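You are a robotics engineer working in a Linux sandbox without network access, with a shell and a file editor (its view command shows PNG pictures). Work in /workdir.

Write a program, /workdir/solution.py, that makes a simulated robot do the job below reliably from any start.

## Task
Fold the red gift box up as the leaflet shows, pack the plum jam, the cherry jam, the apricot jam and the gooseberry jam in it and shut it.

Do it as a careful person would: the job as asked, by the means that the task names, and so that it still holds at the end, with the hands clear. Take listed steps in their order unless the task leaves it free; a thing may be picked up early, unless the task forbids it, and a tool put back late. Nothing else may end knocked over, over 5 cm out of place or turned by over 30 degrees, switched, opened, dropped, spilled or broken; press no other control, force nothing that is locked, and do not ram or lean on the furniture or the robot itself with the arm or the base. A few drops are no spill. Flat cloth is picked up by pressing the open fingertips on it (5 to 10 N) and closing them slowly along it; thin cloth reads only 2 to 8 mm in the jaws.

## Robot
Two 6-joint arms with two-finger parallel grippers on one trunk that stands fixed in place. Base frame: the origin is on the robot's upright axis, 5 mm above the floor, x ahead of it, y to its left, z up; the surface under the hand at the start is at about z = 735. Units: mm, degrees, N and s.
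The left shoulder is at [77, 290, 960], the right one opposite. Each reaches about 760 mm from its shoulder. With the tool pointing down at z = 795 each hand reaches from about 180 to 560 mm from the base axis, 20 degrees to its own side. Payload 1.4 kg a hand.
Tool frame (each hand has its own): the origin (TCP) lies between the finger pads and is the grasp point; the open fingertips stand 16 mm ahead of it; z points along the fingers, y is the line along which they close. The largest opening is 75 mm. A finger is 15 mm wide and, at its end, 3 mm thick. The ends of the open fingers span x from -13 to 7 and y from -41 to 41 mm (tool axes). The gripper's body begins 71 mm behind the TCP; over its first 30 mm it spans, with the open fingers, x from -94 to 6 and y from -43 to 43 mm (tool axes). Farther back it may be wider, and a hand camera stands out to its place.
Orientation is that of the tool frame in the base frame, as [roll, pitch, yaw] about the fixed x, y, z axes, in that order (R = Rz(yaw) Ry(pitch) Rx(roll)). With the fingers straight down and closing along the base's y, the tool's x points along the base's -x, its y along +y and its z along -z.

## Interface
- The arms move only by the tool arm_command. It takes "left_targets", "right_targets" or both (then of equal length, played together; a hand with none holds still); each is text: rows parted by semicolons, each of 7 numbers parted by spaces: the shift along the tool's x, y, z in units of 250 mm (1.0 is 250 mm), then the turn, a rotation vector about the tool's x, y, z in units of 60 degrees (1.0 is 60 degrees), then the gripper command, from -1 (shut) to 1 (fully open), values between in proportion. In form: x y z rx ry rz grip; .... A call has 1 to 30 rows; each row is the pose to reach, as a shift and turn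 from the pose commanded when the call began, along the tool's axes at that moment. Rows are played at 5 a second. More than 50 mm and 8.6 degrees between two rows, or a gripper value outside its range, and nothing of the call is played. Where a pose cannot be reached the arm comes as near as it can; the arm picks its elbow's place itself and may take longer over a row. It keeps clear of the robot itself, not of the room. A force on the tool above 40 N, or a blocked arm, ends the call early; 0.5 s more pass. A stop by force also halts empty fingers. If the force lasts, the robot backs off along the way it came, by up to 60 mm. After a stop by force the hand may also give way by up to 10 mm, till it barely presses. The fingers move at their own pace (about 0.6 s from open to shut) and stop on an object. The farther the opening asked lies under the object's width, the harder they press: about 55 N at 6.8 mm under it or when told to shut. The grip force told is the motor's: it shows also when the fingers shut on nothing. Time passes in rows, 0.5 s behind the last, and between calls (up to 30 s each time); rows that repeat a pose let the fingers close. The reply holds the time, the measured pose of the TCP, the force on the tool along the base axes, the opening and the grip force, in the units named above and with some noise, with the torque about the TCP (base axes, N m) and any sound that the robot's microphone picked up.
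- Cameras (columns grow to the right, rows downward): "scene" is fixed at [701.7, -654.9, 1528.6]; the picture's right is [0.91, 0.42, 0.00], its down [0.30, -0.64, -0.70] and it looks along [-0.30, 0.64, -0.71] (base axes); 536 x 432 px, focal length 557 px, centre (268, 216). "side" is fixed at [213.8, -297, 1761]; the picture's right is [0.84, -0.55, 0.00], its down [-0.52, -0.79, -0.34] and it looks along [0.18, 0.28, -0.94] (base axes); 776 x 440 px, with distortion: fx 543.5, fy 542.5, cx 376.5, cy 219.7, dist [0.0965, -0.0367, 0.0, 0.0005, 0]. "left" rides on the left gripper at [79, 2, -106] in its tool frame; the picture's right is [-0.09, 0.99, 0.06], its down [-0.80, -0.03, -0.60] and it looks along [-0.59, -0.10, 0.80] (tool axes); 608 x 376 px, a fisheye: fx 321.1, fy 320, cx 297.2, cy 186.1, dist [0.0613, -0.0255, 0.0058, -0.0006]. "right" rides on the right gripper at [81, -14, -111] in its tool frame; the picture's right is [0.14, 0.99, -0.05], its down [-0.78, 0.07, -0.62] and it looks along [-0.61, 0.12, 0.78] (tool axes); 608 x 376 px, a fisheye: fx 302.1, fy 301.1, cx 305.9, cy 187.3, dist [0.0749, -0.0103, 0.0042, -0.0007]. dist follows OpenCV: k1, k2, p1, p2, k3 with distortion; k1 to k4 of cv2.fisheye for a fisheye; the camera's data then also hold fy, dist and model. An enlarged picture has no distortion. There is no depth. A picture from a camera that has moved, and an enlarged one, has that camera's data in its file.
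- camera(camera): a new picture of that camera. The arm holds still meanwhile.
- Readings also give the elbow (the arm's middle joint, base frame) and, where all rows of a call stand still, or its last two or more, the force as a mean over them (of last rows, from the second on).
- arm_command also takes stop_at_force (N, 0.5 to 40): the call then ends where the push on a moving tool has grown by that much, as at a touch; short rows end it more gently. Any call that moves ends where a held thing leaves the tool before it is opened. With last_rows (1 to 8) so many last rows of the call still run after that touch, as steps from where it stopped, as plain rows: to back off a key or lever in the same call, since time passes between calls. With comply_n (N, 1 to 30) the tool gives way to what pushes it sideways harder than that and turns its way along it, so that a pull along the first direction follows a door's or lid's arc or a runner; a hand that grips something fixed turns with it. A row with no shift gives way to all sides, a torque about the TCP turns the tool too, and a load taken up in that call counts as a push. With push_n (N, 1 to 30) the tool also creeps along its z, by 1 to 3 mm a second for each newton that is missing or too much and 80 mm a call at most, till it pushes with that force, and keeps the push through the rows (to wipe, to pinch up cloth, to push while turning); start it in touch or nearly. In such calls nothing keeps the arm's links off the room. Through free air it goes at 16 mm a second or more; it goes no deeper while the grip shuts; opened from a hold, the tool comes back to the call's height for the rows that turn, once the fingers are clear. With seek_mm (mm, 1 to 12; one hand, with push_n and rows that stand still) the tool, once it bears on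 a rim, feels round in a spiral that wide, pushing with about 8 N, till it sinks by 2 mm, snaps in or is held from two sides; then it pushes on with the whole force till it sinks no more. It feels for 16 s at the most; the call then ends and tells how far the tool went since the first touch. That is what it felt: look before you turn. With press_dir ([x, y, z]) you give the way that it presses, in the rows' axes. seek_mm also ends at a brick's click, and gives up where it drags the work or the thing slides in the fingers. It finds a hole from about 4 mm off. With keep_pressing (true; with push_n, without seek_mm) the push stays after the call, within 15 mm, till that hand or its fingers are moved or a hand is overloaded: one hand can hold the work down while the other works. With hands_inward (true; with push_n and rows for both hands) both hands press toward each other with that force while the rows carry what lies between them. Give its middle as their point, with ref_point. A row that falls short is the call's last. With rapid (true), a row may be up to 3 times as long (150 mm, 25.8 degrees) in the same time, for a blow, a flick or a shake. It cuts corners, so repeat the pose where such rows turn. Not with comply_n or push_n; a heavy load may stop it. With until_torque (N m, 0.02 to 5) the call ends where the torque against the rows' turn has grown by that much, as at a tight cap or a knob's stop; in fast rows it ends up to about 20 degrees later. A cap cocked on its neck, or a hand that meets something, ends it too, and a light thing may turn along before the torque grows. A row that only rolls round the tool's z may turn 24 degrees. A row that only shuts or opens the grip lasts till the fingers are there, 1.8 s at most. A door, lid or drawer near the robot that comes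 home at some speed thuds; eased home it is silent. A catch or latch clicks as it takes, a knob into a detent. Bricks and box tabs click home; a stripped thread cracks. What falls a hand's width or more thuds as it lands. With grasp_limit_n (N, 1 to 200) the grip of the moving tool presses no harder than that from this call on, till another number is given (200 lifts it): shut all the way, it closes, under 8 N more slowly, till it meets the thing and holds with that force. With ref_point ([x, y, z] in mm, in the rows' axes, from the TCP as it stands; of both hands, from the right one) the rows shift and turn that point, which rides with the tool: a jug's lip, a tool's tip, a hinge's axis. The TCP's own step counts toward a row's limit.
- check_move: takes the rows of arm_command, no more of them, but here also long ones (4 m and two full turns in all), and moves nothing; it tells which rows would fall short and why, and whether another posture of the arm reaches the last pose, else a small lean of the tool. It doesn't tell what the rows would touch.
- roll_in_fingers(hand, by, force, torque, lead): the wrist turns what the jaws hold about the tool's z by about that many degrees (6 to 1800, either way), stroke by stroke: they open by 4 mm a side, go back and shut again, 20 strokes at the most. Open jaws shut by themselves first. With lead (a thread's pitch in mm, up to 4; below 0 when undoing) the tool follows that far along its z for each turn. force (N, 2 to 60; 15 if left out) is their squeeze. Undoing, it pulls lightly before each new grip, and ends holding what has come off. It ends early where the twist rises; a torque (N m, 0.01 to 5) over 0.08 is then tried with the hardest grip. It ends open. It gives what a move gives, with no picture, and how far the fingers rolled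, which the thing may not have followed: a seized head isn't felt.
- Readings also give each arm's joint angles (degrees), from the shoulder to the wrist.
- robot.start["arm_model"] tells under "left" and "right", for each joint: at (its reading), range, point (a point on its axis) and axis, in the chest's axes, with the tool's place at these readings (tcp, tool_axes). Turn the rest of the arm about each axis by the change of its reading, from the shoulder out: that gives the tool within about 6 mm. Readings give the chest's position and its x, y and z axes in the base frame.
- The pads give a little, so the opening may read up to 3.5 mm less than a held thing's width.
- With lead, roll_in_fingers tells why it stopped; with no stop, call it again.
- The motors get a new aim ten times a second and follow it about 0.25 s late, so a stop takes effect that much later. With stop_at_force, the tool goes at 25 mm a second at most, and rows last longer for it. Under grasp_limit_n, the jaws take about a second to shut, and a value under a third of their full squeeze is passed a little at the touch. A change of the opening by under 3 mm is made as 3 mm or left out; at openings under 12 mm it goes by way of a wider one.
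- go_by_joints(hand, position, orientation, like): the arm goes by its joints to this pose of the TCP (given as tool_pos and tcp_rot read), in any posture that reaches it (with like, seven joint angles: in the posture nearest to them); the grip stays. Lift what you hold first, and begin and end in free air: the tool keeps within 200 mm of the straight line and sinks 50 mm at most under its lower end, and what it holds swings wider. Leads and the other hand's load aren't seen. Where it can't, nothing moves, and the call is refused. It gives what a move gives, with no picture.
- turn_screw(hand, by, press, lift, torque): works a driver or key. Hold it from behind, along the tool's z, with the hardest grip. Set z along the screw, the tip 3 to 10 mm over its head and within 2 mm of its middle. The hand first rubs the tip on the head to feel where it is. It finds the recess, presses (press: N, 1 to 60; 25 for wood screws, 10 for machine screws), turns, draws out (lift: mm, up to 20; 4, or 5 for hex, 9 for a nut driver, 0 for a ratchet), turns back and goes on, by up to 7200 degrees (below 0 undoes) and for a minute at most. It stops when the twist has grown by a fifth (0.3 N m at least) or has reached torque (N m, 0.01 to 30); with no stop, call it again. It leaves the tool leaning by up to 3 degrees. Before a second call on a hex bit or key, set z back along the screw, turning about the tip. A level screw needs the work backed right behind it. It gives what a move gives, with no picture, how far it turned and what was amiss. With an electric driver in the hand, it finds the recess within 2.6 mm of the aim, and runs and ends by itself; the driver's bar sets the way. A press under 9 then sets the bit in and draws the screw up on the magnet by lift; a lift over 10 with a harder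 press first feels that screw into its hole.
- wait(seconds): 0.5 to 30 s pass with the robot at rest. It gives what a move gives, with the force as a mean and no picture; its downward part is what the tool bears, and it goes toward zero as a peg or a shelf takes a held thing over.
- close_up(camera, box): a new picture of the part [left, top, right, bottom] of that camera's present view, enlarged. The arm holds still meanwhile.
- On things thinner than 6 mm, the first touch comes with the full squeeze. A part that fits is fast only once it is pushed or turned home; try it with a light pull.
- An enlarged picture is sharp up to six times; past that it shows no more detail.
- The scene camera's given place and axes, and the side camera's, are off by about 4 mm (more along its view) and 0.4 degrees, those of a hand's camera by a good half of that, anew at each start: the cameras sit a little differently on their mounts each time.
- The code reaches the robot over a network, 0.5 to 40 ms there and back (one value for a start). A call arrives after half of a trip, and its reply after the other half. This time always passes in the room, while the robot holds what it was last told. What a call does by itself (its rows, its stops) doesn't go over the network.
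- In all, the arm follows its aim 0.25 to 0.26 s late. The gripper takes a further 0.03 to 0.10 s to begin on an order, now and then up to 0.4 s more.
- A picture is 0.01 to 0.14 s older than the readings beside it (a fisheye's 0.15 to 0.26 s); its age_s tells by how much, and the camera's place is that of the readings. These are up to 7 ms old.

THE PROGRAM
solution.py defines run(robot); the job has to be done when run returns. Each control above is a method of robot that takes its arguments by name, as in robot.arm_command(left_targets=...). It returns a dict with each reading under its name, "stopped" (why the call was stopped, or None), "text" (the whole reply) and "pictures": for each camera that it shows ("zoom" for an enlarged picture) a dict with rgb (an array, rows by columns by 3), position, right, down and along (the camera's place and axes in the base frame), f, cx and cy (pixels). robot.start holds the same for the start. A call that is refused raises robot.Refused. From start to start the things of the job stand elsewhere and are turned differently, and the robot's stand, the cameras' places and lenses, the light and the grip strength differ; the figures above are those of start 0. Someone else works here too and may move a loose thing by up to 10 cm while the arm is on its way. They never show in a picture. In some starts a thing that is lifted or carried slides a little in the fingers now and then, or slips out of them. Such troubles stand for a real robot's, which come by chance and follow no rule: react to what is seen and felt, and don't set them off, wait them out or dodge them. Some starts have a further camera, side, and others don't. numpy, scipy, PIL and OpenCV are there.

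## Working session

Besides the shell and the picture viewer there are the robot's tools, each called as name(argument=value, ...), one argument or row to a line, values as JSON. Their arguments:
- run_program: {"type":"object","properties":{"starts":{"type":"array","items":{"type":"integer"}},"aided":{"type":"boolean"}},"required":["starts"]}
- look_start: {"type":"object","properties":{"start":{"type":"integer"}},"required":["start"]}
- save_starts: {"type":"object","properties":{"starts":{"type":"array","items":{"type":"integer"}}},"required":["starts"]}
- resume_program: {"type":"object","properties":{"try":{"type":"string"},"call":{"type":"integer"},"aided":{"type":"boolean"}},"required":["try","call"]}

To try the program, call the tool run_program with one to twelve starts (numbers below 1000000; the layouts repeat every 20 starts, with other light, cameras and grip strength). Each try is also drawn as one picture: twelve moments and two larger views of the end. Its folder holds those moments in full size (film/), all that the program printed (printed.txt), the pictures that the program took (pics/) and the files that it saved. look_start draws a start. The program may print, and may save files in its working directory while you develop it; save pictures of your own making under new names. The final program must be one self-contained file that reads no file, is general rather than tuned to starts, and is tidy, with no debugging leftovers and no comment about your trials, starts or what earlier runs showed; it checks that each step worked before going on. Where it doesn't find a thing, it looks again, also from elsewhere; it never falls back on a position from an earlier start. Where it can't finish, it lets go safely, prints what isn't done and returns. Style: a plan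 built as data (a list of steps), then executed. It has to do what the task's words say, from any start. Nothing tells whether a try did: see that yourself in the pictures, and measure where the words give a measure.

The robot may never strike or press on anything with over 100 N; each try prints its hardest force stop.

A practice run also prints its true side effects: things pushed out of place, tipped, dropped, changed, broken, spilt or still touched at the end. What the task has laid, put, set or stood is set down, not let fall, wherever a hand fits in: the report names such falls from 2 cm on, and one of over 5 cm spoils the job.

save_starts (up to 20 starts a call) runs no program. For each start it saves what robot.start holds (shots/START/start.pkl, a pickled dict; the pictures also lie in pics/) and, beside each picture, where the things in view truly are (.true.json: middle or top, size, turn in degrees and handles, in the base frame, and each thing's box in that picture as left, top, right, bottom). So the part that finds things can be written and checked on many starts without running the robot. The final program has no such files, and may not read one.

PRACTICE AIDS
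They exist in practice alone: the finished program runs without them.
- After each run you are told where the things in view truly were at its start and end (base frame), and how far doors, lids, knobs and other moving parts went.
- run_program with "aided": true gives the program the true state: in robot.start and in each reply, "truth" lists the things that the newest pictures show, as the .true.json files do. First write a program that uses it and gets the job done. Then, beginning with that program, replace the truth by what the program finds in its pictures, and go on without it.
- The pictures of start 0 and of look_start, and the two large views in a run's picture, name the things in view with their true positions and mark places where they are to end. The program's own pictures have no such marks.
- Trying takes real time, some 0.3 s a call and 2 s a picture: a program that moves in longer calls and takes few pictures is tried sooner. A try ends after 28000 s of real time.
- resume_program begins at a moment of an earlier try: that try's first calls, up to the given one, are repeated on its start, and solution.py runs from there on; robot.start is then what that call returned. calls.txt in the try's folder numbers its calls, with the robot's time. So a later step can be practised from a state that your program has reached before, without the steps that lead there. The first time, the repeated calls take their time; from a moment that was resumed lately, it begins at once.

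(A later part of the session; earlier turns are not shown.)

```bash
cd /workdir && cat src/e_work.py src/f_fold.py
```

```text
# ---------------------------------------------------------------- finding room

WORK = np.array([361, -15, -6.0])  # the pose of the box at which both arms have the most room
LEEWAY = np.array([15, 45, 7.0])
AMPLE = 6.0

# `hand` goes through `aims` and leaves through `back`, while the other hand, if any, rests at `hold`.
Way = namedtuple("Way", "hand aims back hold style", defaults=((), None, None))


def pins(box, hand, spots, press, gap=0):
    """Aims that press the fingertips on flat card; a shut hand may lean over its side."""
    home = Y if hand == "left" else -Y
    spins = (0,) if gap else (90, -90, 45, -45, 0)
    for (u, v), lean, yaw, spin in itertools.product(spots, (25, 10), (0, 30, -30, 60, -60), spins):
        back = turn(Z, yaw) @ box.axes @ home
        tool = leaning(back, lean) @ turn(Z, spin) @ closing(np.cross(Z, back))
        yield Aim(box.at(u, v, HALF_CARD + 1), tool, gap, 0, -press * Z)


def dragging(hand, grip, steps):
    aims = [grip.carried(steps[0], step) for step in steps]
    pulls = [end.but(force=grip.force + 0.4 * norm(grip.force) * unit(end.point - start.point))
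             for start, end in zip(aims, aims[1:])]
    return Way(hand, [grip, *pulls], [pulls[-1].shifted(60 * Z)], style=steps[-1].pose)


class Worker(Watcher):
    """The robot, finding room to work on the box and holding it still."""

    holding = None

    def room_alone(self, hand, aims, spare=PANELS):
        return self.room(hand, aims, self.parked(other(hand)), spare)

    def choose(self, ways, holds=None, spare=(), ample=AMPLE):
        """The first way with ample room, or else the roomiest, and its room.

        The arm keeps off the panels to `spare`; `holds` gives the other hand's choices.
        """
        most, best, rests = 0, None, {}
        for way in ways:
            aims, mate = [*way.aims, *way.back], other(way.hand)
            alone = self.room_alone(way.hand, aims[::-1], spare)
            if alone <= most:
                continue
            if holds and mate not in rests:
                rests[mate] = [(self.room_alone(mate, [hold.but(point=hold.point + 5 * Z), hold.shifted(60 * Z)]), hold)
                               for hold in holds(self.world.box, mate)]
            for room, hold in rests.get(mate, [(alone, None)]):
                if hold and room > most:
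                    room = min(room, alone, self.room(way.hand, aims[::-1], hold))
                if room > most:
                    most, best = room, way._replace(hold=hold)
                if most > ample:
                    return most, best
        return most, best

    def clearance(self, box):
        """How far the box stays from the other things and from tipping off the table."""
        return min(cdist(box.cloud(), self.obstacles(())).min(initial=99) - 14, box.place[0] - self.table_edge - 70)

    def poses(self):
        """Where the box stands or can be slid to, the best first, and the room to ask for there."""
        box = self.world.box
        grid = WORK + list(itertools.product(range(-56, 33, 8), range(-80, 161, 40), range(-12, 13, 6)))
        now = min(0, self.clearance(box))
        rated = [(norm((box.pose - WORK) / LEEWAY) - 2 - now / 10, box.pose, 0)]
        rated += [(norm((pose - WORK) / LEEWAY) - min(0, clear) / 3, pose, AMPLE)
                  for pose in grid if (clear := self.clearance(box.moved(pose))) > -7]
        for _, pose, wanted in sorted(rated, key=first):
            if all(self.clearance(box.moved(step)) > now - 7 for step in np.linspace(pose, box.pose, 5)):
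                yield pose, wanted

    def arrange(self, plan):
        """Get the way from `plan(box)`, after sliding the box to where there is room for it."""
        if self.lost:
            self.look(*HINGES)
        for _ in range(8):
            found = []
            for pose, wanted in self.poses():
                with self.world.supposing(pose) as box:
                    room, way = plan(box)
                if room > 0 == wanted:
                    return way
                found.append((room, pose))
                if room > wanted:
                    break
            room, pose = max(found, key=first)
            if room <= 0:
                raise NoRoom("the arms have no room for it")
            self.slide(pose)
            self.look()
        raise Trouble("the box doesn't slide where it should")

    def sliding_ways(self, box, pose):
        """Two fingertips drag flat card; a locked front wall is gripped."""
        steps = [box.moved(step) for step in np.linspace(box.pose, pose, 4)]
        for hand in HANDS:
            grips = [Aim(box.at(u, 73, 28), leaning(-box.axes[:, 0], tilt) @ closing(box.axes[:, 1]))
                     for tilt in (10, 0, 20) for u in (0, 30)]
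            for grip in grips if box.locked else pins(box, hand, [(0, -30), (0, 20), (0, -180)], 14, 70):
                if self.room_alone(hand, [grip.but(gap=max(grip.gap, 40))]) > 0:
                    yield dragging(hand, grip, steps)

    def swivelling_way(self, box, pose):
        """One hand pins the floor; the other draws one flat end round by its far edge."""
        swing = np.clip(pose[2] - box.yaw, -25, 25)
        steps = [box.moved(box.pose + step * Z) for step in np.linspace(0, swing + 6 * np.sign(swing), 6)]
        if (box.locked or abs(swing) < (3 if norm((pose - box.pose)[:2]) < 20 else 12)
                or min(map(self.clearance, steps[:-1])) < min(0, self.clearance(box)) - 7):
            return None
        hand, spot = ("left", (100, 165)) if swing > 0 else ("right", (142, -215))
        if swing > 0 and box.angles["front"] > 10:
            return None
        grips = (grip.but(point=grip.point - 3 * Z) for grip in pins(box, hand, [spot], 7))
        return self.choose((dragging(hand, grip, steps) for grip in grips),
                           lambda box, hand: pins(box, hand, [(0, 0)], 9), PANELS)[1]

    def slide(self, pose):
        """Turn the box toward a pose, or slide it as far there as one hand can."""
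        box = self.world.box
        ways = (self.choose(self.sliding_ways(box, box.pose + share * (pose - box.pose)))[1] for share in (1, 0.6, 0.3))
        way = self.swivelling_way(box, pose) or next(filter(None, ways), None)
        if not way:
            raise NoRoom("no hand can slide the box")
        if way.hold:
            self.pin(other(way.hand), way.hold)
        wide = 40 if box.locked else way.aims[0].gap
        self.trace(f"slide {pose}")
        self.pin(way.hand, way.aims[0].but(gap=wide))
        self.move(way.hand, way.aims[0], rest=3)
        self.follow(way.hand, way.aims[1:], stride=10)
        self.move(way.hand, way.aims[-1].but(gap=wide, force=way.aims[0].force), rest=2)
        self.world.mean[[0, 1, 3]] = way.style
        self.let_go()

    def pin(self, hand, aim):
        self.holding = hand
        self.travel(hand, aim.shifted(70 * Z), grasp_limit_n=200)
        self.move(hand, aim.shifted(6 * Z), rest=0)
        self.move(hand, aim.shifted(NONE), aim, stride=4, rest=0)

    def let_go(self):
        """Draw the hands off the card and park them; one that holds the box down goes last."""
        for hand in sorted(HANDS, key=lambda hand: hand == self.holding):
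            state = self.hands[hand]
            if not state.known:
                self.regain(hand)
                with suppress(Trouble):
                    self.move(hand, state.aim.but(gap=min(state.aim.gap + 25, OPEN)), rest=2, grasp_limit_n=200)
            aim = state.aim.shifted(3 * Z)
            if state.aim.force.any() or self.air(hand, [self.solve(hand, aim)], aim.gap) < 0:
                exits = [[aim.backed(back), aim.backed(back).shifted((70 - back / 2) * Z)] for back in (50, 25, 0)]
                with suppress(Trouble):
                    self.move(hand, aim, *max(exits, key=lambda aims: min(self.room(hand, aims), 0)), rest=0)
            self.park(hand)

    def begin(self, ways, holds=None, spare=()):
        """Choose among `ways(box)`, hold the box down and go to the first aim."""
        way = self.arrange(lambda box: self.choose(ways(box), holds, spare))
        if way.hold:
            self.pin(other(way.hand), way.hold)
        self.travel(way.hand, way.aims[0], grasp_limit_n=200)
        return way

    def follow(self, hand, aims, stride=8):
        for aim in aims:
            self.move(hand, aim, stride=stride, rest=0)
            self.trace("", hand)

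    def stroke(self, ways, holds, dwell, stride=8):
        """Bend the card, let the crease settle for `dwell` seconds, and ease it back."""
        way = self.begin(ways, holds)
        self.follow(way.hand, way.aims[1:], stride)
        self.wait(dwell)
        self.move(way.hand, *way.back, stride=10)


# ---------------------------------------------------------------- folding

WALL = 51.3
SPAN = 69.0  # between the pinning fingertip and the edge that the other one pinches
PIN, SQUEEZE = 28.0, 15.0
ROLLS = [-3, *range(0, 29, 4)]


class Pinch(namedtuple("Pinch", "anchor out finger pitch")):
    """One fingertip pins the card at `anchor`; the other, farther `out`, lifts an edge as the hand rolls."""

    def aim(self, roll, gap=OPEN):
        twist = turn(Z, -6 * np.sign(self.pitch))  # the fingertip's lower corner is to meet the edge
        tool = leaning(-self.out, roll) @ twist @ turn(self.out, self.pitch) @ closing(-self.finger * self.out)
        return Aim(self.anchor, tool, gap, self.finger, -PIN * (Z + 0.22 * self.out))


def pinch_ways(box, outward, reach, offsets):
    out, hands = box.axes @ outward, HANDS[::-1] if outward @ (X - Y) > 0 else HANDS
    for hand, pitch, along, finger in itertools.product(hands, (-6, 6, -13, 13, -20, 20), offsets, (1, -1)):
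        pinch = Pinch(box.at(0, 0, HALF_CARD) + reach * out + along * np.cross(Z, out), out, finger, pitch * finger)
        wide = [pinch.aim(2).shifted(8 * out + height * Z) for height in (75, 9)]
        yield Way(hand, [*wide, pinch.aim(ROLLS[0]), pinch.aim(ROLLS[-1]), pinch.aim(ROLLS[-1], 20)], style=pinch)


def ear_ways(box, name):
    """The jaws twist an ear round its crease; at first the inner finger props the side up."""
    s, t = (1 if "left" in name else -1), (1 if "front" in name else -1)
    start = box.angles[name]

    def toward(angle):
        return box.axes @ [-s * sind(angle), t * cosd(angle), 0]

    def gripped(heading, reach, gap=5):
        return heading, gap, corner + reach * toward(heading) + gap / 2 * toward(heading + 90)

    corner = box.at(s * 94, t * 73.2, 27)
    # Heading of the pads, opening, and the inner finger's edge that is next to the crease.
    keys = [(heading, gap, corner + back * toward(180) + inset * toward(90))
            for heading, gap, back, inset in ((45, 70, 25, 9), (55, 66, 25, 0), (75, 48, 20, 0), (92, 28, 12, 2))]
    if start > 50:
        keys = [gripped(start, 18, 30)]
    keys += [gripped(*key) for key in np.linspace((105, 18), (142, 25), 4)]
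    keys += [gripped(117, 20), gripped(85, 22), gripped(85, 22, 26)]
    for lean, hand, sign in itertools.product((0, 8, -8, 16), HANDS[::t], (-s, s)):
        aims = []
        for heading, gap, edge in keys:
            point = edge + (15 + 8 * sign) * toward(heading) - gap / 2 * toward(heading + 90)
            tool = leaning(X, lean) @ closing(np.cross(sign * toward(heading), Z))
            aims.append(Aim(point - 15 * sind(lean) * X, tool, gap))
        yield Way(hand, [aims[0].shifted(55 * Z), *aims[:-3]], [*aims[-3:], aims[-1].shifted(55 * Z)])


def wall_aims(box, end, keys, u=0, pitch=0, flip=1):
    """Aims at the front (1) or the back (-1) of the box.

    A key holds the finger (1 is the outer one), its way out from the crease and its height,
    the hand's lean outward, the opening, and the push outward and upward.
    """
    out, outer = end * box.axes[:, 1], end * flip
    tool = leaning(box.axes[:, 0], pitch) @ closing(outer * out)
    return [Aim(box.at(u, end * (76.5 + v), z), leaning(out, lean) @ tool, gap, finger * outer, outward * out + up * Z)
            for finger, v, z, lean, gap, outward, up in keys]


def wall_choices(box, end, keys):
    for pitch, u, flip in itertools.product((0, 10, -10), (0, 25, -25), (1, -1)):
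        yield wall_aims(box, end, keys, u, pitch, flip)


def edge_of(box, name):
    """How far along the box and how high the outer edge of the inner wall or of the flap is."""
    return box.local(box.on(name, [0, {"inner": 183.8, "flap": -314.3}[name], 0]))[1:]


def lifting_ways(box, name, arc, back):
    """A fingertip slides under the raised edge of a panel and takes the card up along an arc."""
    v, z = edge_of(box, name)
    end, reach, low = int(np.sign(v)), abs(v) - 76.5, max(0.4 * z, z - 12)
    wedge = [(1, reach + ahead, low + up, 55, 45, push, 0) for ahead, up, push in ((16, 50, 0), (16, 0, 0), (-23, 0, -1))]
    for aims in wall_choices(box, end, wedge + arc):
        eased = [aim.but(force=NONE) for aim in aims[back]]
        yield Way(HANDS[end < 0], aims, [*eased, eased[-1].backed(55)])


def front_ways(box):
    arc = [(1, 85 * cosd(a), 85 * sind(a), 55 - a / 5, 45, -2.5 * sind(a), 2.5 * cosd(a)) for a in range(10, 101, 15)]
    arc += [(1, -5 - 33 * sind(a), 53 + 33 * cosd(a), 35, 45, -6 * cosd(a), -6 * sind(a)) for a in range(30, 91, 20)]
    return lifting_ways(box, "inner", arc, slice(-2, 5, -2))


def back_ways(box):
    arc = [(1, 208 * cosd(a), 208 * sind(a), 55 - a / 6, 45, -sind(a), cosd(a)) for a in range(5, 96, 15)]
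    arc += [(1, -157 * sind(a), 51 + 157 * cosd(a), 40, 45, -1.3 * cosd(a), -1.3 * sind(a)) for a in (20, 35, 50)]
    return lifting_ways(box, "flap", arc, slice(-2, -6, -1))


def rolling_ways(box):
    """The jaws fold the inner wall down; the hand then pitches till its heel lies on the ridge."""
    keys = []
    for share, off in ((0, 14), (0.5, HALF_CARD)):
        shape = box.bent({name: box.angles[name] + share * (goal - box.angles[name])
                          for name, goal in (("front", 92), ("top", 50), ("inner", 40))})
        _, v, z = box.local(shape.on("inner", [0, 164, -off]))
        keys.append((-1, v - 76.5, z, 35, 50, -6 * share, 0))
    keys += [(1, 1, 28, 35, 47, -2, -7), (1, 0, 20, 25, 38, -3, -7), (1, 0, 19, 12, 23, -3, -5),
             (1, 0, 19, 0, 10, -2, -2)]
    for u in (-55, -45):
        aims = wall_aims(box, 1, keys, u) + wall_aims(box, 1, [(0, -3.5, 25, 0, 10, 0, 0)], u, 26)
        heel = aims[-1].by("heel")
        heel = heel.shifted((55 - box.local(heel.point)[2]) * Z)
        yield Way("left", [aims[0].backed(40), *aims],
                  [heel.but(force=-28 * Z), heel.but(force=-15 * Z, gap=50), aims[-2].but(gap=50).shifted(75 * Z)])


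def along_hinge(box, name, keys, sign):
    """Aims that point down the hinge of an ear or a wing, with one ahead of them and one after.

    A key holds the heading of the pads, the opening, and the inner finger's edge out from the hinge and inward;
    it may end in a push toward the panel that bears the hinge.
    """
    panel, s = PANELS[name], 1 if "left" in name else -1
    flat, up, depth = ([87 * s, -237, 0], -Y, 88) if "wing" in name else ([118 * s, panel.pivot[1], 0], s * X, 50)
    axes = box.frames[panel.parent][0]
    out, inward, corner, aims = axes @ panel.out, axes[:, 2], box.on(name, flat), []
    for heading, gap, beyond, inside, *push in keys:
        radial, across = (cosd(angle) * out + sind(angle) * inward for angle in (heading, heading + 90))
        x, z = sign * radial, -axes @ up
        point = corner + beyond * out + inside * inward + (15 + 8 * sign) * radial - gap / 2 * across
        aims.append(Aim(point, np.column_stack([x, np.cross(z, x), z]), gap, 0, -sum(push) * out))
    return [aims[0].backed(depth), *aims, aims[-1].backed(depth)]


def wing_ways(box, name):
    """The jaws twist a wing round its crease."""
    gripped = [(a, 5, r * cosd(a) - 2.5 * sind(a), r * sind(a) + 2.5 * cosd(a))
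               for a, r in ((105, 15), (115, 18), (126, 21), (100, 20), (70, 20))]
    for start in (35, 45, 55):
        keys = [(start, 75, -10, 16 + 43 * sind(box.angles["flap"])), (start, 75, -10, 12), (58, 52, -10, 2),
                (74, 38, -10, 2), (92, 20, -8, 3), *gripped, (70, 20, -2.5, 22)]
        aims = along_hinge(box, name, keys, -1)
        yield Way("right", aims[:-4], aims[-4:])


def creasing_ways(box, name):
    """The jaws straddle a half-folded ear or wing and the panel that bears it, and press them flat together."""
    length, pushes = (43, {-1: 3, 1: 0.6}) if "wing" in name else (60, {-1: 0, 1: 0})
    tip = length * cosd(box.angles[name]) + 10
    for sign, heading in itertools.product((-1, 1), (0, 20)):
        deep, inside, push = -45 - 13 * sign, 14 + 0.32 * length - heading / 5, pushes[sign]
        keys = [(heading, 45, tip + 2.5 + 2.5 * sign, inside), (heading, 42, 0, inside), (0, 38, deep + 2, 29, push),
                (0, 0, deep, HALF_CARD, push / 2), (0, 70, deep, 63)]
        aims = along_hinge(box, name, keys, sign)
        yield Way("right", aims[:-2], aims[-2:])


def flap_ways(box):
    """The jaws twist the flap round its crease while they hold the lid back."""
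    # The opening, and the angles of the back wall, the lid and the flap.
    keys = [(50,), (4,), (4, 38, 8, 60), (4, 36, 6, 108), (4, 44, 18, 75), (4, 50, 26, 55), (40, 48, 26, 53)]
    for u, pitch in itertools.product((0, 30, -30), (20, 30, 40)):
        aims = []
        for gap, *angles in keys:
            shape = box.bent(dict(zip(lineage("flap"), angles)))
            x, z, y = shape.frames["flap"][0].T
            aims.append(Aim(shape.on("flap", [u, -282, 0]), np.column_stack([-x, y, z]) @ turn(Y, -pitch), gap))
        yield Way("right", [aims[0].backed(60), *aims[:4]], [*aims[4:], aims[-1].backed(50)])


def floor_pins(box, hand):
    return pins(box, hand, [(0, -15), (0, -30), (0, -45)], 25)


def ridge_pins(box, hand):
    return [aims[0] for aims in wall_choices(box, 1, [(0, -12, 52, 60, 0, 0, -20)])]


def firm_pins(box, hand):
    return [*pins(box, hand, [(0, -30), (0, -10)], 28), *ridge_pins(box, hand)]


class Folder(Worker):
    """The robot, folding card."""

    def __init__(self, robot):
        super().__init__(robot)
        self.slipped = set()  # the kinds of pinch that have lost a panel's edge

    def begin_pinch(self, name, reach, offsets):
        """Go to a way of pinching a panel; if there is room for it, to one of a kind that hasn't slipped."""
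        def kind(way):
            return name, way.hand, way.style.finger, way.style.pitch > 0

        def ways(box):
            return (way for way in pinch_ways(box, PANELS[name].out, reach, offsets) if kind(way) not in self.slipped)

        spare = [wall for wall in WALLS if name not in lineage(wall)]
        if not self.choose(ways(self.world.box), spare=spare, ample=0)[1]:
            self.slipped.clear()
        way = self.begin(ways, spare=spare)
        return way, spare, kind(way)

    def pinch(self, name, reach, offsets, least, dwell, further=()):
        """Roll about the pinned fingertip while the jaws squeeze the edge, down to an opening of `least`."""
        way, spare, kind = self.begin_pinch(name, reach, offsets)
        hand, (_, beside, start, *_), pinch = way.hand, way.aims, way.style
        self.move(hand, beside, start.shifted(7 * Z), rest=0)
        self.settle(hand, pinch.out)
        self.move(hand, start.shifted(NONE), start.but(force=0.7 * start.force), stride=4, rest=0)
        rolls = ROLLS + [roll for roll in further if self.room(hand, [pinch.aim(roll)], spare=spare) > 0]
        share, creep = 0.7, []
        for roll in rolls[:1] + rolls + rolls[-1:]:
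            share = min(1, share + (32 - norm(self.reading[hand + "_wrist_force"])) / PIN)
            squeeze = max(8, SQUEEZE - PIN / 2 * sind(roll))  # the push on the pin helps to close the jaws
            aim = pinch.aim(roll, min(self.gap(hand), SPAN))
            self.move(hand, aim.but(force=share * aim.force), rest=0, jaws=0, grasp_limit_n=squeeze)
            self.trace(f"{roll:.0f} F{norm(self.reading[hand + '_wrist_force']):.0f}/{self.reading[hand + '_finger_force']:.0f}", hand)
            creep.append(self.where(hand, pinch.finger).point @ pinch.out)
            if self.gap(hand) < max(least, 40 * (roll >= ROLLS[-1])) or creep[-1] > min(creep) + 5:
                break
        if roll < 20:
            self.slipped.add(kind)
        self.wait(max(dwell, 0.5))
        aim = self.hands[hand].aim.but(gap=OPEN)
        self.move(hand, aim.but(force=aim.force / 2), rest=0, grasp_limit_n=200)
        self.move(hand, aim.shifted(3 * Z), aim.backed(25).shifted(55 * Z), rest=0)

    def raise_side(self, name):
        """Work a side up by a stroke; the last one goes so far over that it springs back to upright."""
        angle = self.world[name]
        inset = min(SPAN - WALL * cosd(angle) - HALF_CARD * sind(angle), 36)
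        self.pinch(name, 91.5 - inset, (0, 25, -25, 50, -50),
                   least=45 if angle < 10 else 5, dwell=15 * (inset > 30), further=(32, 36))

    def lift_edge(self, name):
        """Pinch a flat end of the blank up until a fingertip fits under it; tell whether that was needed."""
        v, z = edge_of(self.world.box, name)
        if z < 8:
            self.pinch(name, abs(v) - np.sqrt(SPAN**2 - z**2), (0, 12, -12, 22, -22), least=50, dwell=8)
        return z < 8

    def fold_ear(self, name):
        spots = [(0, -v * PANELS[name].out[1]) for v in (130, 160)]
        self.stroke(lambda box: ear_ways(box, name), lambda box, hand: pins(box, hand, spots, 22, 70), 10)

    def raise_front(self):
        if not self.lift_edge("inner"):
            self.stroke(front_ways, floor_pins, 5, stride=6)
            self.world.expect(front=52, top=25, inner=25)

    def lock_front(self):
        """Press the ridge down; till the tabs click home, work the jaws so that they find their slots."""
        way = self.begin(rolling_ways, floor_pins)
        self.follow(way.hand, way.aims[1:-1], stride=5)
        if self.where(way.hand).tcp[2] > way.aims[-2].tcp[2] + 17:
            self.wait(3)
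            self.move(way.hand, self.where(way.hand).but(gap=50), rest=2)
            raise Trouble("the creases are still too stiff")
        self.follow(way.hand, way.aims[-1:], stride=5)
        heel, clicks = way.back[0], self.clicks
        for share in (0, 0.25, 0.45, 0.65, 0.85, 1):
            self.move(way.hand, heel.but(force=share * heel.force), rest=2)
            self.trace("", way.hand)
        for gap in (14, 9, 13, 6, 16, 10):
            if self.clicks < clicks + 2:
                self.move(way.hand, heel.but(gap=gap), rest=4)
                self.trace(gap, way.hand)
        self.move(way.hand, way.back[1], rest=2)
        self.move(way.hand, way.back[2])

    def crease(self, name, holds=ridge_pins):
        self.stroke(lambda box: creasing_ways(box, name), holds, 3)

    def raise_back(self):
        if not self.lift_edge("flap"):
            self.stroke(back_ways, ridge_pins, 5, stride=12)
            self.world.expect(back=46, lid=24)

    def fold_wing(self, name):
        if self.world[name] < 45:
            self.stroke(lambda box: wing_ways(box, name), firm_pins, 3)
        else:
            self.crease(name, firm_pins)

    def fold_flap(self):
        self.stroke(flap_ways, ridge_pins, 3)
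```

```bash
cd /workdir && cat dev/harness.py dev/x7.py dev/env2.py mk.sh sm.sh dev/da.sh
```

```text
# ---- dev harness
import pickle,time,os
np.set_printoptions(suppress=True,precision=1,linewidth=200)
TN={'front':'front wall','top':'wall top','inner':'inner wall','back':'back wall','lid':'lid','flap':'lid flap','left wing':'left lid wing','right wing':'right lid wing'}
AB={n:(''.join(w[0] for w in n.split()).upper() if ' ' in n else n) for n in HINGES}
class Spy:
    def __init__(s,robot,n=0):
        s.r=robot; s.start=robot.start; s.Refused=robot.Refused; s.n=n; s.T={}; s.note(robot.start); s.k=0
    def note(s,r):
        now={t['name']:t for t in r.get('truth',[])}; s.T.update(now)
        if 'red gift box lid' in now and 'red gift box back wall' not in now and 'red gift box' in s.T:
            _,v,z=s.box().local(np.array(now['red gift box lid']['pivot'])); s.T['red gift box back wall']={'now':atan2d(z,-76.6-v)}
    def __getattr__(s,k):
        f=getattr(s.r,k)
        def g(**kw):
            s.n+=1; r=f(**kw); s.note(r)
            if 'out of reach' in r['text']: print([l for l in r['text'].split('\n') if 'reach' in l][0][-110:])
            for l in r['text'].split('\n'):
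                if 'sound' in l or 'click' in l or 'thud' in l: print('  ~',l[:80])
            return r
        return g
    def box(s):
        b=s.T['red gift box']
        return Box(b['centre'],wrap(b['yaw']-180),{n:s.T.get('red gift box '+TN.get(n,n),{'now':0})['now'] for n in HINGES})
def plain(o):
    if isinstance(o,Aim): return ('Aim',tuple(o))
    if isinstance(o,dict): return {k:plain(v) for k,v in o.items()}
    return o
def unplain(o):
    if isinstance(o,tuple) and len(o)==2 and isinstance(o[0],str) and o[0]=='Aim': return Aim(*o[1])
    if isinstance(o,dict): return {k:unplain(v) for k,v in o.items()}
    return o
def checkpoint(g,name):
    d={k:v for k,v in g.__dict__.items() if k not in('robot','arms','hands','world','views','last')}
    d['reading']={k:v for k,v in d['reading'].items() if k not in('pictures','truth')}
    pickle.dump(dict(n=g.robot.n,g=plain(d),hands={h:plain(v.__dict__) for h,v in g.hands.items()},mean=g.world.mean,cov=g.world.cov,T=g.robot.T),open(f'ck{g.robot.n}.pkl','wb')); print(f'[ck {g.robot.n} {name}]')
def restore(cls,robot,path):
    if not path: return cls(Spy(robot))
    d=pickle.load(open('/workdir/runs/%s/ck%d.pkl'%path,'rb')); g=cls(Spy(robot,d['n'])); d['g'].pop('obstacles',0); g.__dict__.update(unplain(d['g'])); g.robot.T={**d['T'],**g.robot.T}
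    for h in HANDS: g.hands[h].__dict__.update(unplain(d['hands'][h]))
    g.world.mean,g.world.cov=d['mean'].copy(),d['cov']; return g
def show(g,tag,h=None,end='\n'):
    s=g.robot
    if not s.T: return
    b=s.box(); old=s.__dict__.get('old',{}); tl=s.T['red gift box']['tilt']
    new={'box':'%d,%d,%d'%(b.place[0],b.place[1],b.yaw)+(' tilt%d'%tl if tl else ''),**{AB[n]:'%d'%round(v) for n,v in b.angles.items()}}; s.old=new
    t=' '.join(f'{k}={v}' for k,v in new.items() if old.get(k,'0')!=v)
    if h: a=g.where(h,g.hands[h].aim.finger); t+=' %s(%d,%d,%d g%d)'%(h[0],*b.local(a.point).round(),round(a.gap))
    print(tag,t,end=end)
def cheat(g,names=HINGES,pose=True):
    b=g.robot.box(); w=g.world
    if pose:
        for i,v in((0,b.place[0]),(1,b.place[1]),(3,b.yaw)): w.forget(i,v+g.__dict__.get('bias',np.zeros(4))[i],1)
    for n in names: w.forget(w.slot[n],b.angles[n],.5)
def shoot(g,src,around=None):
    v=g.snap(src,around); cv2.imwrite('s%02d.png'%g.robot.k,v.picture['rgb'][...,::-1]); g.robot.k+=1
def dumpviews(vs,name,**kw):
    pickle.dump(dict(views=[(v.source,v.picture,v.joints,v.gaps) for v in vs],**kw),open(name+'.pkl','wb'))
class Base(Packer):
    verbose=True
    def trace(s,tag,h=None):
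        if s.verbose: show(s,'%s:'%(round(tag) if not isinstance(tag,str) else tag),h,end='|')
    def dump(s,views,kind,**kw):
        if views: dumpviews(views,'%s%04d'%(kind,s.robot.n),mean=s.world.mean.copy(),cov=s.world.cov.copy(),T=s.robot.T,bias=s.__dict__.get('bias',np.zeros(4)),things=s.things,cargo=s.cargo,jars=s.jars,jar_size=s.jar_size,**kw)
    def real(s): return hasattr(s.robot.r,'camera')
    def survey(s):
        super().survey()
        if s.robot.T: b=s.robot.box(); s.bias=s.world.mean[:4]-np.r_[b.place,b.yaw]; print('bias',s.bias); show(s,'')
    def name_jars(s,views,spots):
        s.dump(views,'jars',spots=spots); r=super().name_jars(views,spots); T=s.robot.T
        print('jars',len(views),*['%s%s%s'%(n[0],(j[:3]-(s.bias[:3]+T[n+' jam']['centre'] if T else 0)).round().astype(int).tolist(),'L'*int(j[3]>0)+'!'*int(bool(T) and abs(j[3]-T[n+' jam']['tilt'])>20)) for n,j in r.items()]); return r
    def find_board(s,views):
        super().find_board(views); t=s.robot.T.get('jam board')
        if t: P=(s.things['board']-t['centre'])@turn(Z,t['yaw']); print('board',P.min(0)[:2],P.max(0)[:2],t['size'])
    def snap(s,*a):
        v=s.last=super().snap(*a); return v
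    def spot_jar(s,h,n):
        try: p=super().spot_jar(h,n)
        finally: s.dump([s.last],'spot',jar=n)
        if s.robot.T: print('spot',h,p-s.bias[:3]-s.robot.T[n+' jam']['centre'],end=' ')
        return p
class J(Base):
    """Looks for real; with the truth at hand, tells the error and rescues a bad look."""
    def views_of_box(s,margin=0):
        vs=s.views=super().views_of_box(margin); return vs
    def look(s,*names):
        w=s.world; before=w.mean.copy(),w.cov.copy(); shares=[]; tr=w.track
        w.track=lambda *a:(shares.append(tr(*a)),shares[-1])[1]
        try: super().look(*names)
        finally:
            del w.track; b=w.box; got=w.mean.copy(); show(s,'\nlook',end=' '); print('s',*['%.2f'%v for v in shares],end=' ')
            if s.robot.T:
                cheat(s); t=w.box; e={n:b.angles[n]-t.angles[n] for n in HINGES}; e['inner']+=e.pop('top'); p=norm((b.pose-t.pose)[:2])
                print('p%.1f/%.1f'%(p,b.yaw-t.yaw),*['%s%+d'%(AB[n],v) for n,v in e.items() if abs(v)>3.5],end=' ')
            else: print(b.pose.round(),*['%s=%d'%(AB[n],b.angles[n]) for n in names],end=' ')
            s.dump(s.views,'look',names=names,before=before,got=got)
            if s.robot.T and t.angles['lid']<85 and(p>8 or max(map(abs,e.values()))>25): print('RESCUE',end=' '); s.lost=False
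            else: w.mean=got
            print()
def steps(g,a=0,b=99):
    for k,step in list(enumerate(PLAN))[a:b]:
        t=time.process_time(); print('\n==',k,step.title); ok=carry_out(g,step); print('cpu %.0f'%(time.process_time()-t),end=' '); checkpoint(g,k)
        if not ok: print('FAILED',k,step.title); return False
    return True
import sys,traceback,contextlib
def logged(f):
    t0=time.time()
    with open('log.txt','w') as o, contextlib.redirect_stdout(o):
        try: r=f()
        except Exception: r=traceback.format_exc()[-500:]; print(traceback.format_exc())
    print(r,time.strftime('%T'),'%.0fs'%(time.time()-t0), [l for l in open('log.txt') if 'FAILED' in l])
def pick_ck(robot,*cks):
    """The checkpoint whose time matches this resumed moment."""
    if robot.start['t']<1: return None
    return min(cks,key=lambda c:abs(pickle.load(open('/workdir/runs/%s/ck%d.pkl'%c,'rb'))['g']['reading']['t']-robot.start['t']))
def run(robot):
    g=restore(J,robot,None); logged(lambda: steps(g))
import sys,glob,pickle,time; sys.path.insert(0,'/workdir')
for f in sorted(glob.glob('/workdir/src/[a-y]_*.py')): exec(compile(open(f).read(),f,'exec'))
np.set_printoptions(suppress=True,precision=1,linewidth=200)
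from tr import truth
SAVED=list(range(20))+list(range(20,420,21))
def shot(s): return pickle.load(open(f'/workdir/shots/{s}/start.pkl','rb'))
exec(open('/workdir/dev/viz.py').read())

class Fake:
    def __init__(s,n=16): s.start=shot(n)
def offline(cls,n=16):
    g=cls(Fake(n)); g.world.mean[2]=736.
    for h in HANDS:
        q=g.solve(h,g.parked(h)); r=np.zeros(7); r[JOINTS]=q*g.arms[h].signs+[0,0,90,90,90,0]; g.reading[h+'_joint angles']=r
    return g
FLAT={n:0 for n in HINGES}
def why(g,h,aims,other=None):
    for a in aims:
      q0=g.solve(h,a)
      for q in([q0,q0+g.give(h,q0,a)] if a.force.any() else [q0]):
        r=arm_balls(g.arms[h].forward(q),a.gap); body=r[14:]; m=HANDS[h=='left']
        o=arm_balls(g.arms[m].forward(g.solve(m,other) if other else g.joints(m)),other.gap if other else 0)
        print(h[0],q.round(),'slack %d shelf %d mate %d table %d'%(g.arms[h].slack(q),gap_to_shelf(r),gap_between(r,o),np.min(body[:,2]-body[:,3])-736))

class DryRobot:
    """Plays calls on the kinematic model only."""
    class Refused(Exception): pass
    def __init__(s,n=16): s.start=shot(n); s.g=None
    def arm_command(s,**k):
        h='left' if 'left_targets' in k else 'right'; r=np.array(k[h+'_targets'].split(';')[-1].split(),float); a=s.g.arms[h]; f=a.forward(s.g.hands[h].told)
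        q=a.inverse(f.tcp+f.tool@r[:3]*250,f.tool@turn(r[3:6],60)); j=np.zeros(7); j[JOINTS]=q*a.signs+[0,0,90,90,90,0]
        return {'stopped':None,'text':'',h+'_joint angles':j,h+'_finger_gap':(r[6]+1)*37.5}
    def wait(s,**k): return {'stopped':None,'text':''}
    go_by_joints=wait
def dry(x,n=16):
    G=globals(); exec(open('/workdir/dev/harness.py').read(),G); exec(compile(open(f'/workdir/dev/{x}.py').read(),x,'exec'),G)
    rs=G['restore']; r=DryRobot(n)
    def restore2(*a): r.g=G['g']=rs(*a); return r.g
    G['restore']=restore2; G['checkpoint']=lambda *a:None
    G['run'](r)

def load(f,cls=None):
    """A dumped look: the rig with its estimate, the prepared views and the record."""
    d=pickle.load(open(f,'rb')); s=int(re.search(r'start(\d+)',f)[1]); g=(cls or Packer)(Fake(s%20)); w=g.world; w.mean,w.cov=d['mean'].copy(),d['cov'].copy()
    if 'bias' not in d:
        d0=pickle.load(open(sorted(glob.glob(f.rsplit('/',1)[0]+'/look*.pkl'))[0],'rb')); b=d0['T']['red gift box']
        d['bias']=d0['before'][0][:4]-np.r_[b['centre'],wrap(b['yaw']-180)]; w.mean[[0,1,3]]+=d['bias'][[0,1,3]]
    vs=[View(*v) for v in d['views']]
    for v in vs: w.prepare(v,w.box.cloud())
    return g,vs,d

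def planner(f):
    """An offline rig in the state of a dumped look."""
    d=pickle.load(open(f,'rb')); s=int(re.search(r'start(\d+)',f)[1]); g=offline(Packer,s%20); g.world.mean=d.get('got',d['mean']).copy(); g.things,g.cargo,g.jars,g.jar_size=d['things'],d['cargo'],d['jars'],d['jar_size']
    g.table_edge=pickle.load(open(glob.glob(f.rsplit('/',1)[0]+'/ck*.pkl')[0],'rb'))['g']['table_edge']; return g
def looks(r): return sorted(glob.glob(f'/workdir/runs/{r}/look*.pkl'))
if [ -z "$1" ]; then cat src/*.py > solution.py; else cat src/[a-y]_*.py dev/harness.py dev/$1.py > solution.py; fi
python3 -m py_compile solution.py
# compact summary of a run: tries per step, troubles
for r in "$@"; do python3 - $r <<'PY'
import sys,re
r=sys.argv[1]; t=open(f'/workdir/runs/{r}/log.txt').read()
out=[]
for blk in t.split('\n== ')[1:]:
    k,title=blk.split('\n')[0].split(' ',1); n=blk.count('\nlook'); sl=blk.count('slide [')
    tr=[m[:60] for m in re.findall(re.escape(title)+r': (.*)',blk)]
    base={'2':4,'3':4,'8':3,'12':3,'13':2,'14':2}.get(k,1)
    if n>base or tr or sl or 'RESCUE' in blk: out.append(f"{k}:{n}"+'s'*sl+'R'*blk.count('RESCUE')+(str(tr) if tr else ''))
print(r,' '.join(out),'FAILED'*('FAILED' in t))
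PY
done
export OMP_NUM_THREADS=1 OPENBLAS_NUM_THREADS=1
(python3 dev/dryall.py 0 1 2 3 4 5 6 7 8 9 > /tmp/a.txt 2>&1 & python3 dev/dryall.py 10 11 12 13 14 15 16 17 18 19 > /tmp/b.txt 2>&1; wait); cat /tmp/a.txt /tmp/b.txt | sed -E 's/(\|[0-9]+ )+(\|[0-9]+)/\2/g; s/slide//g' | cut -c1-420
```

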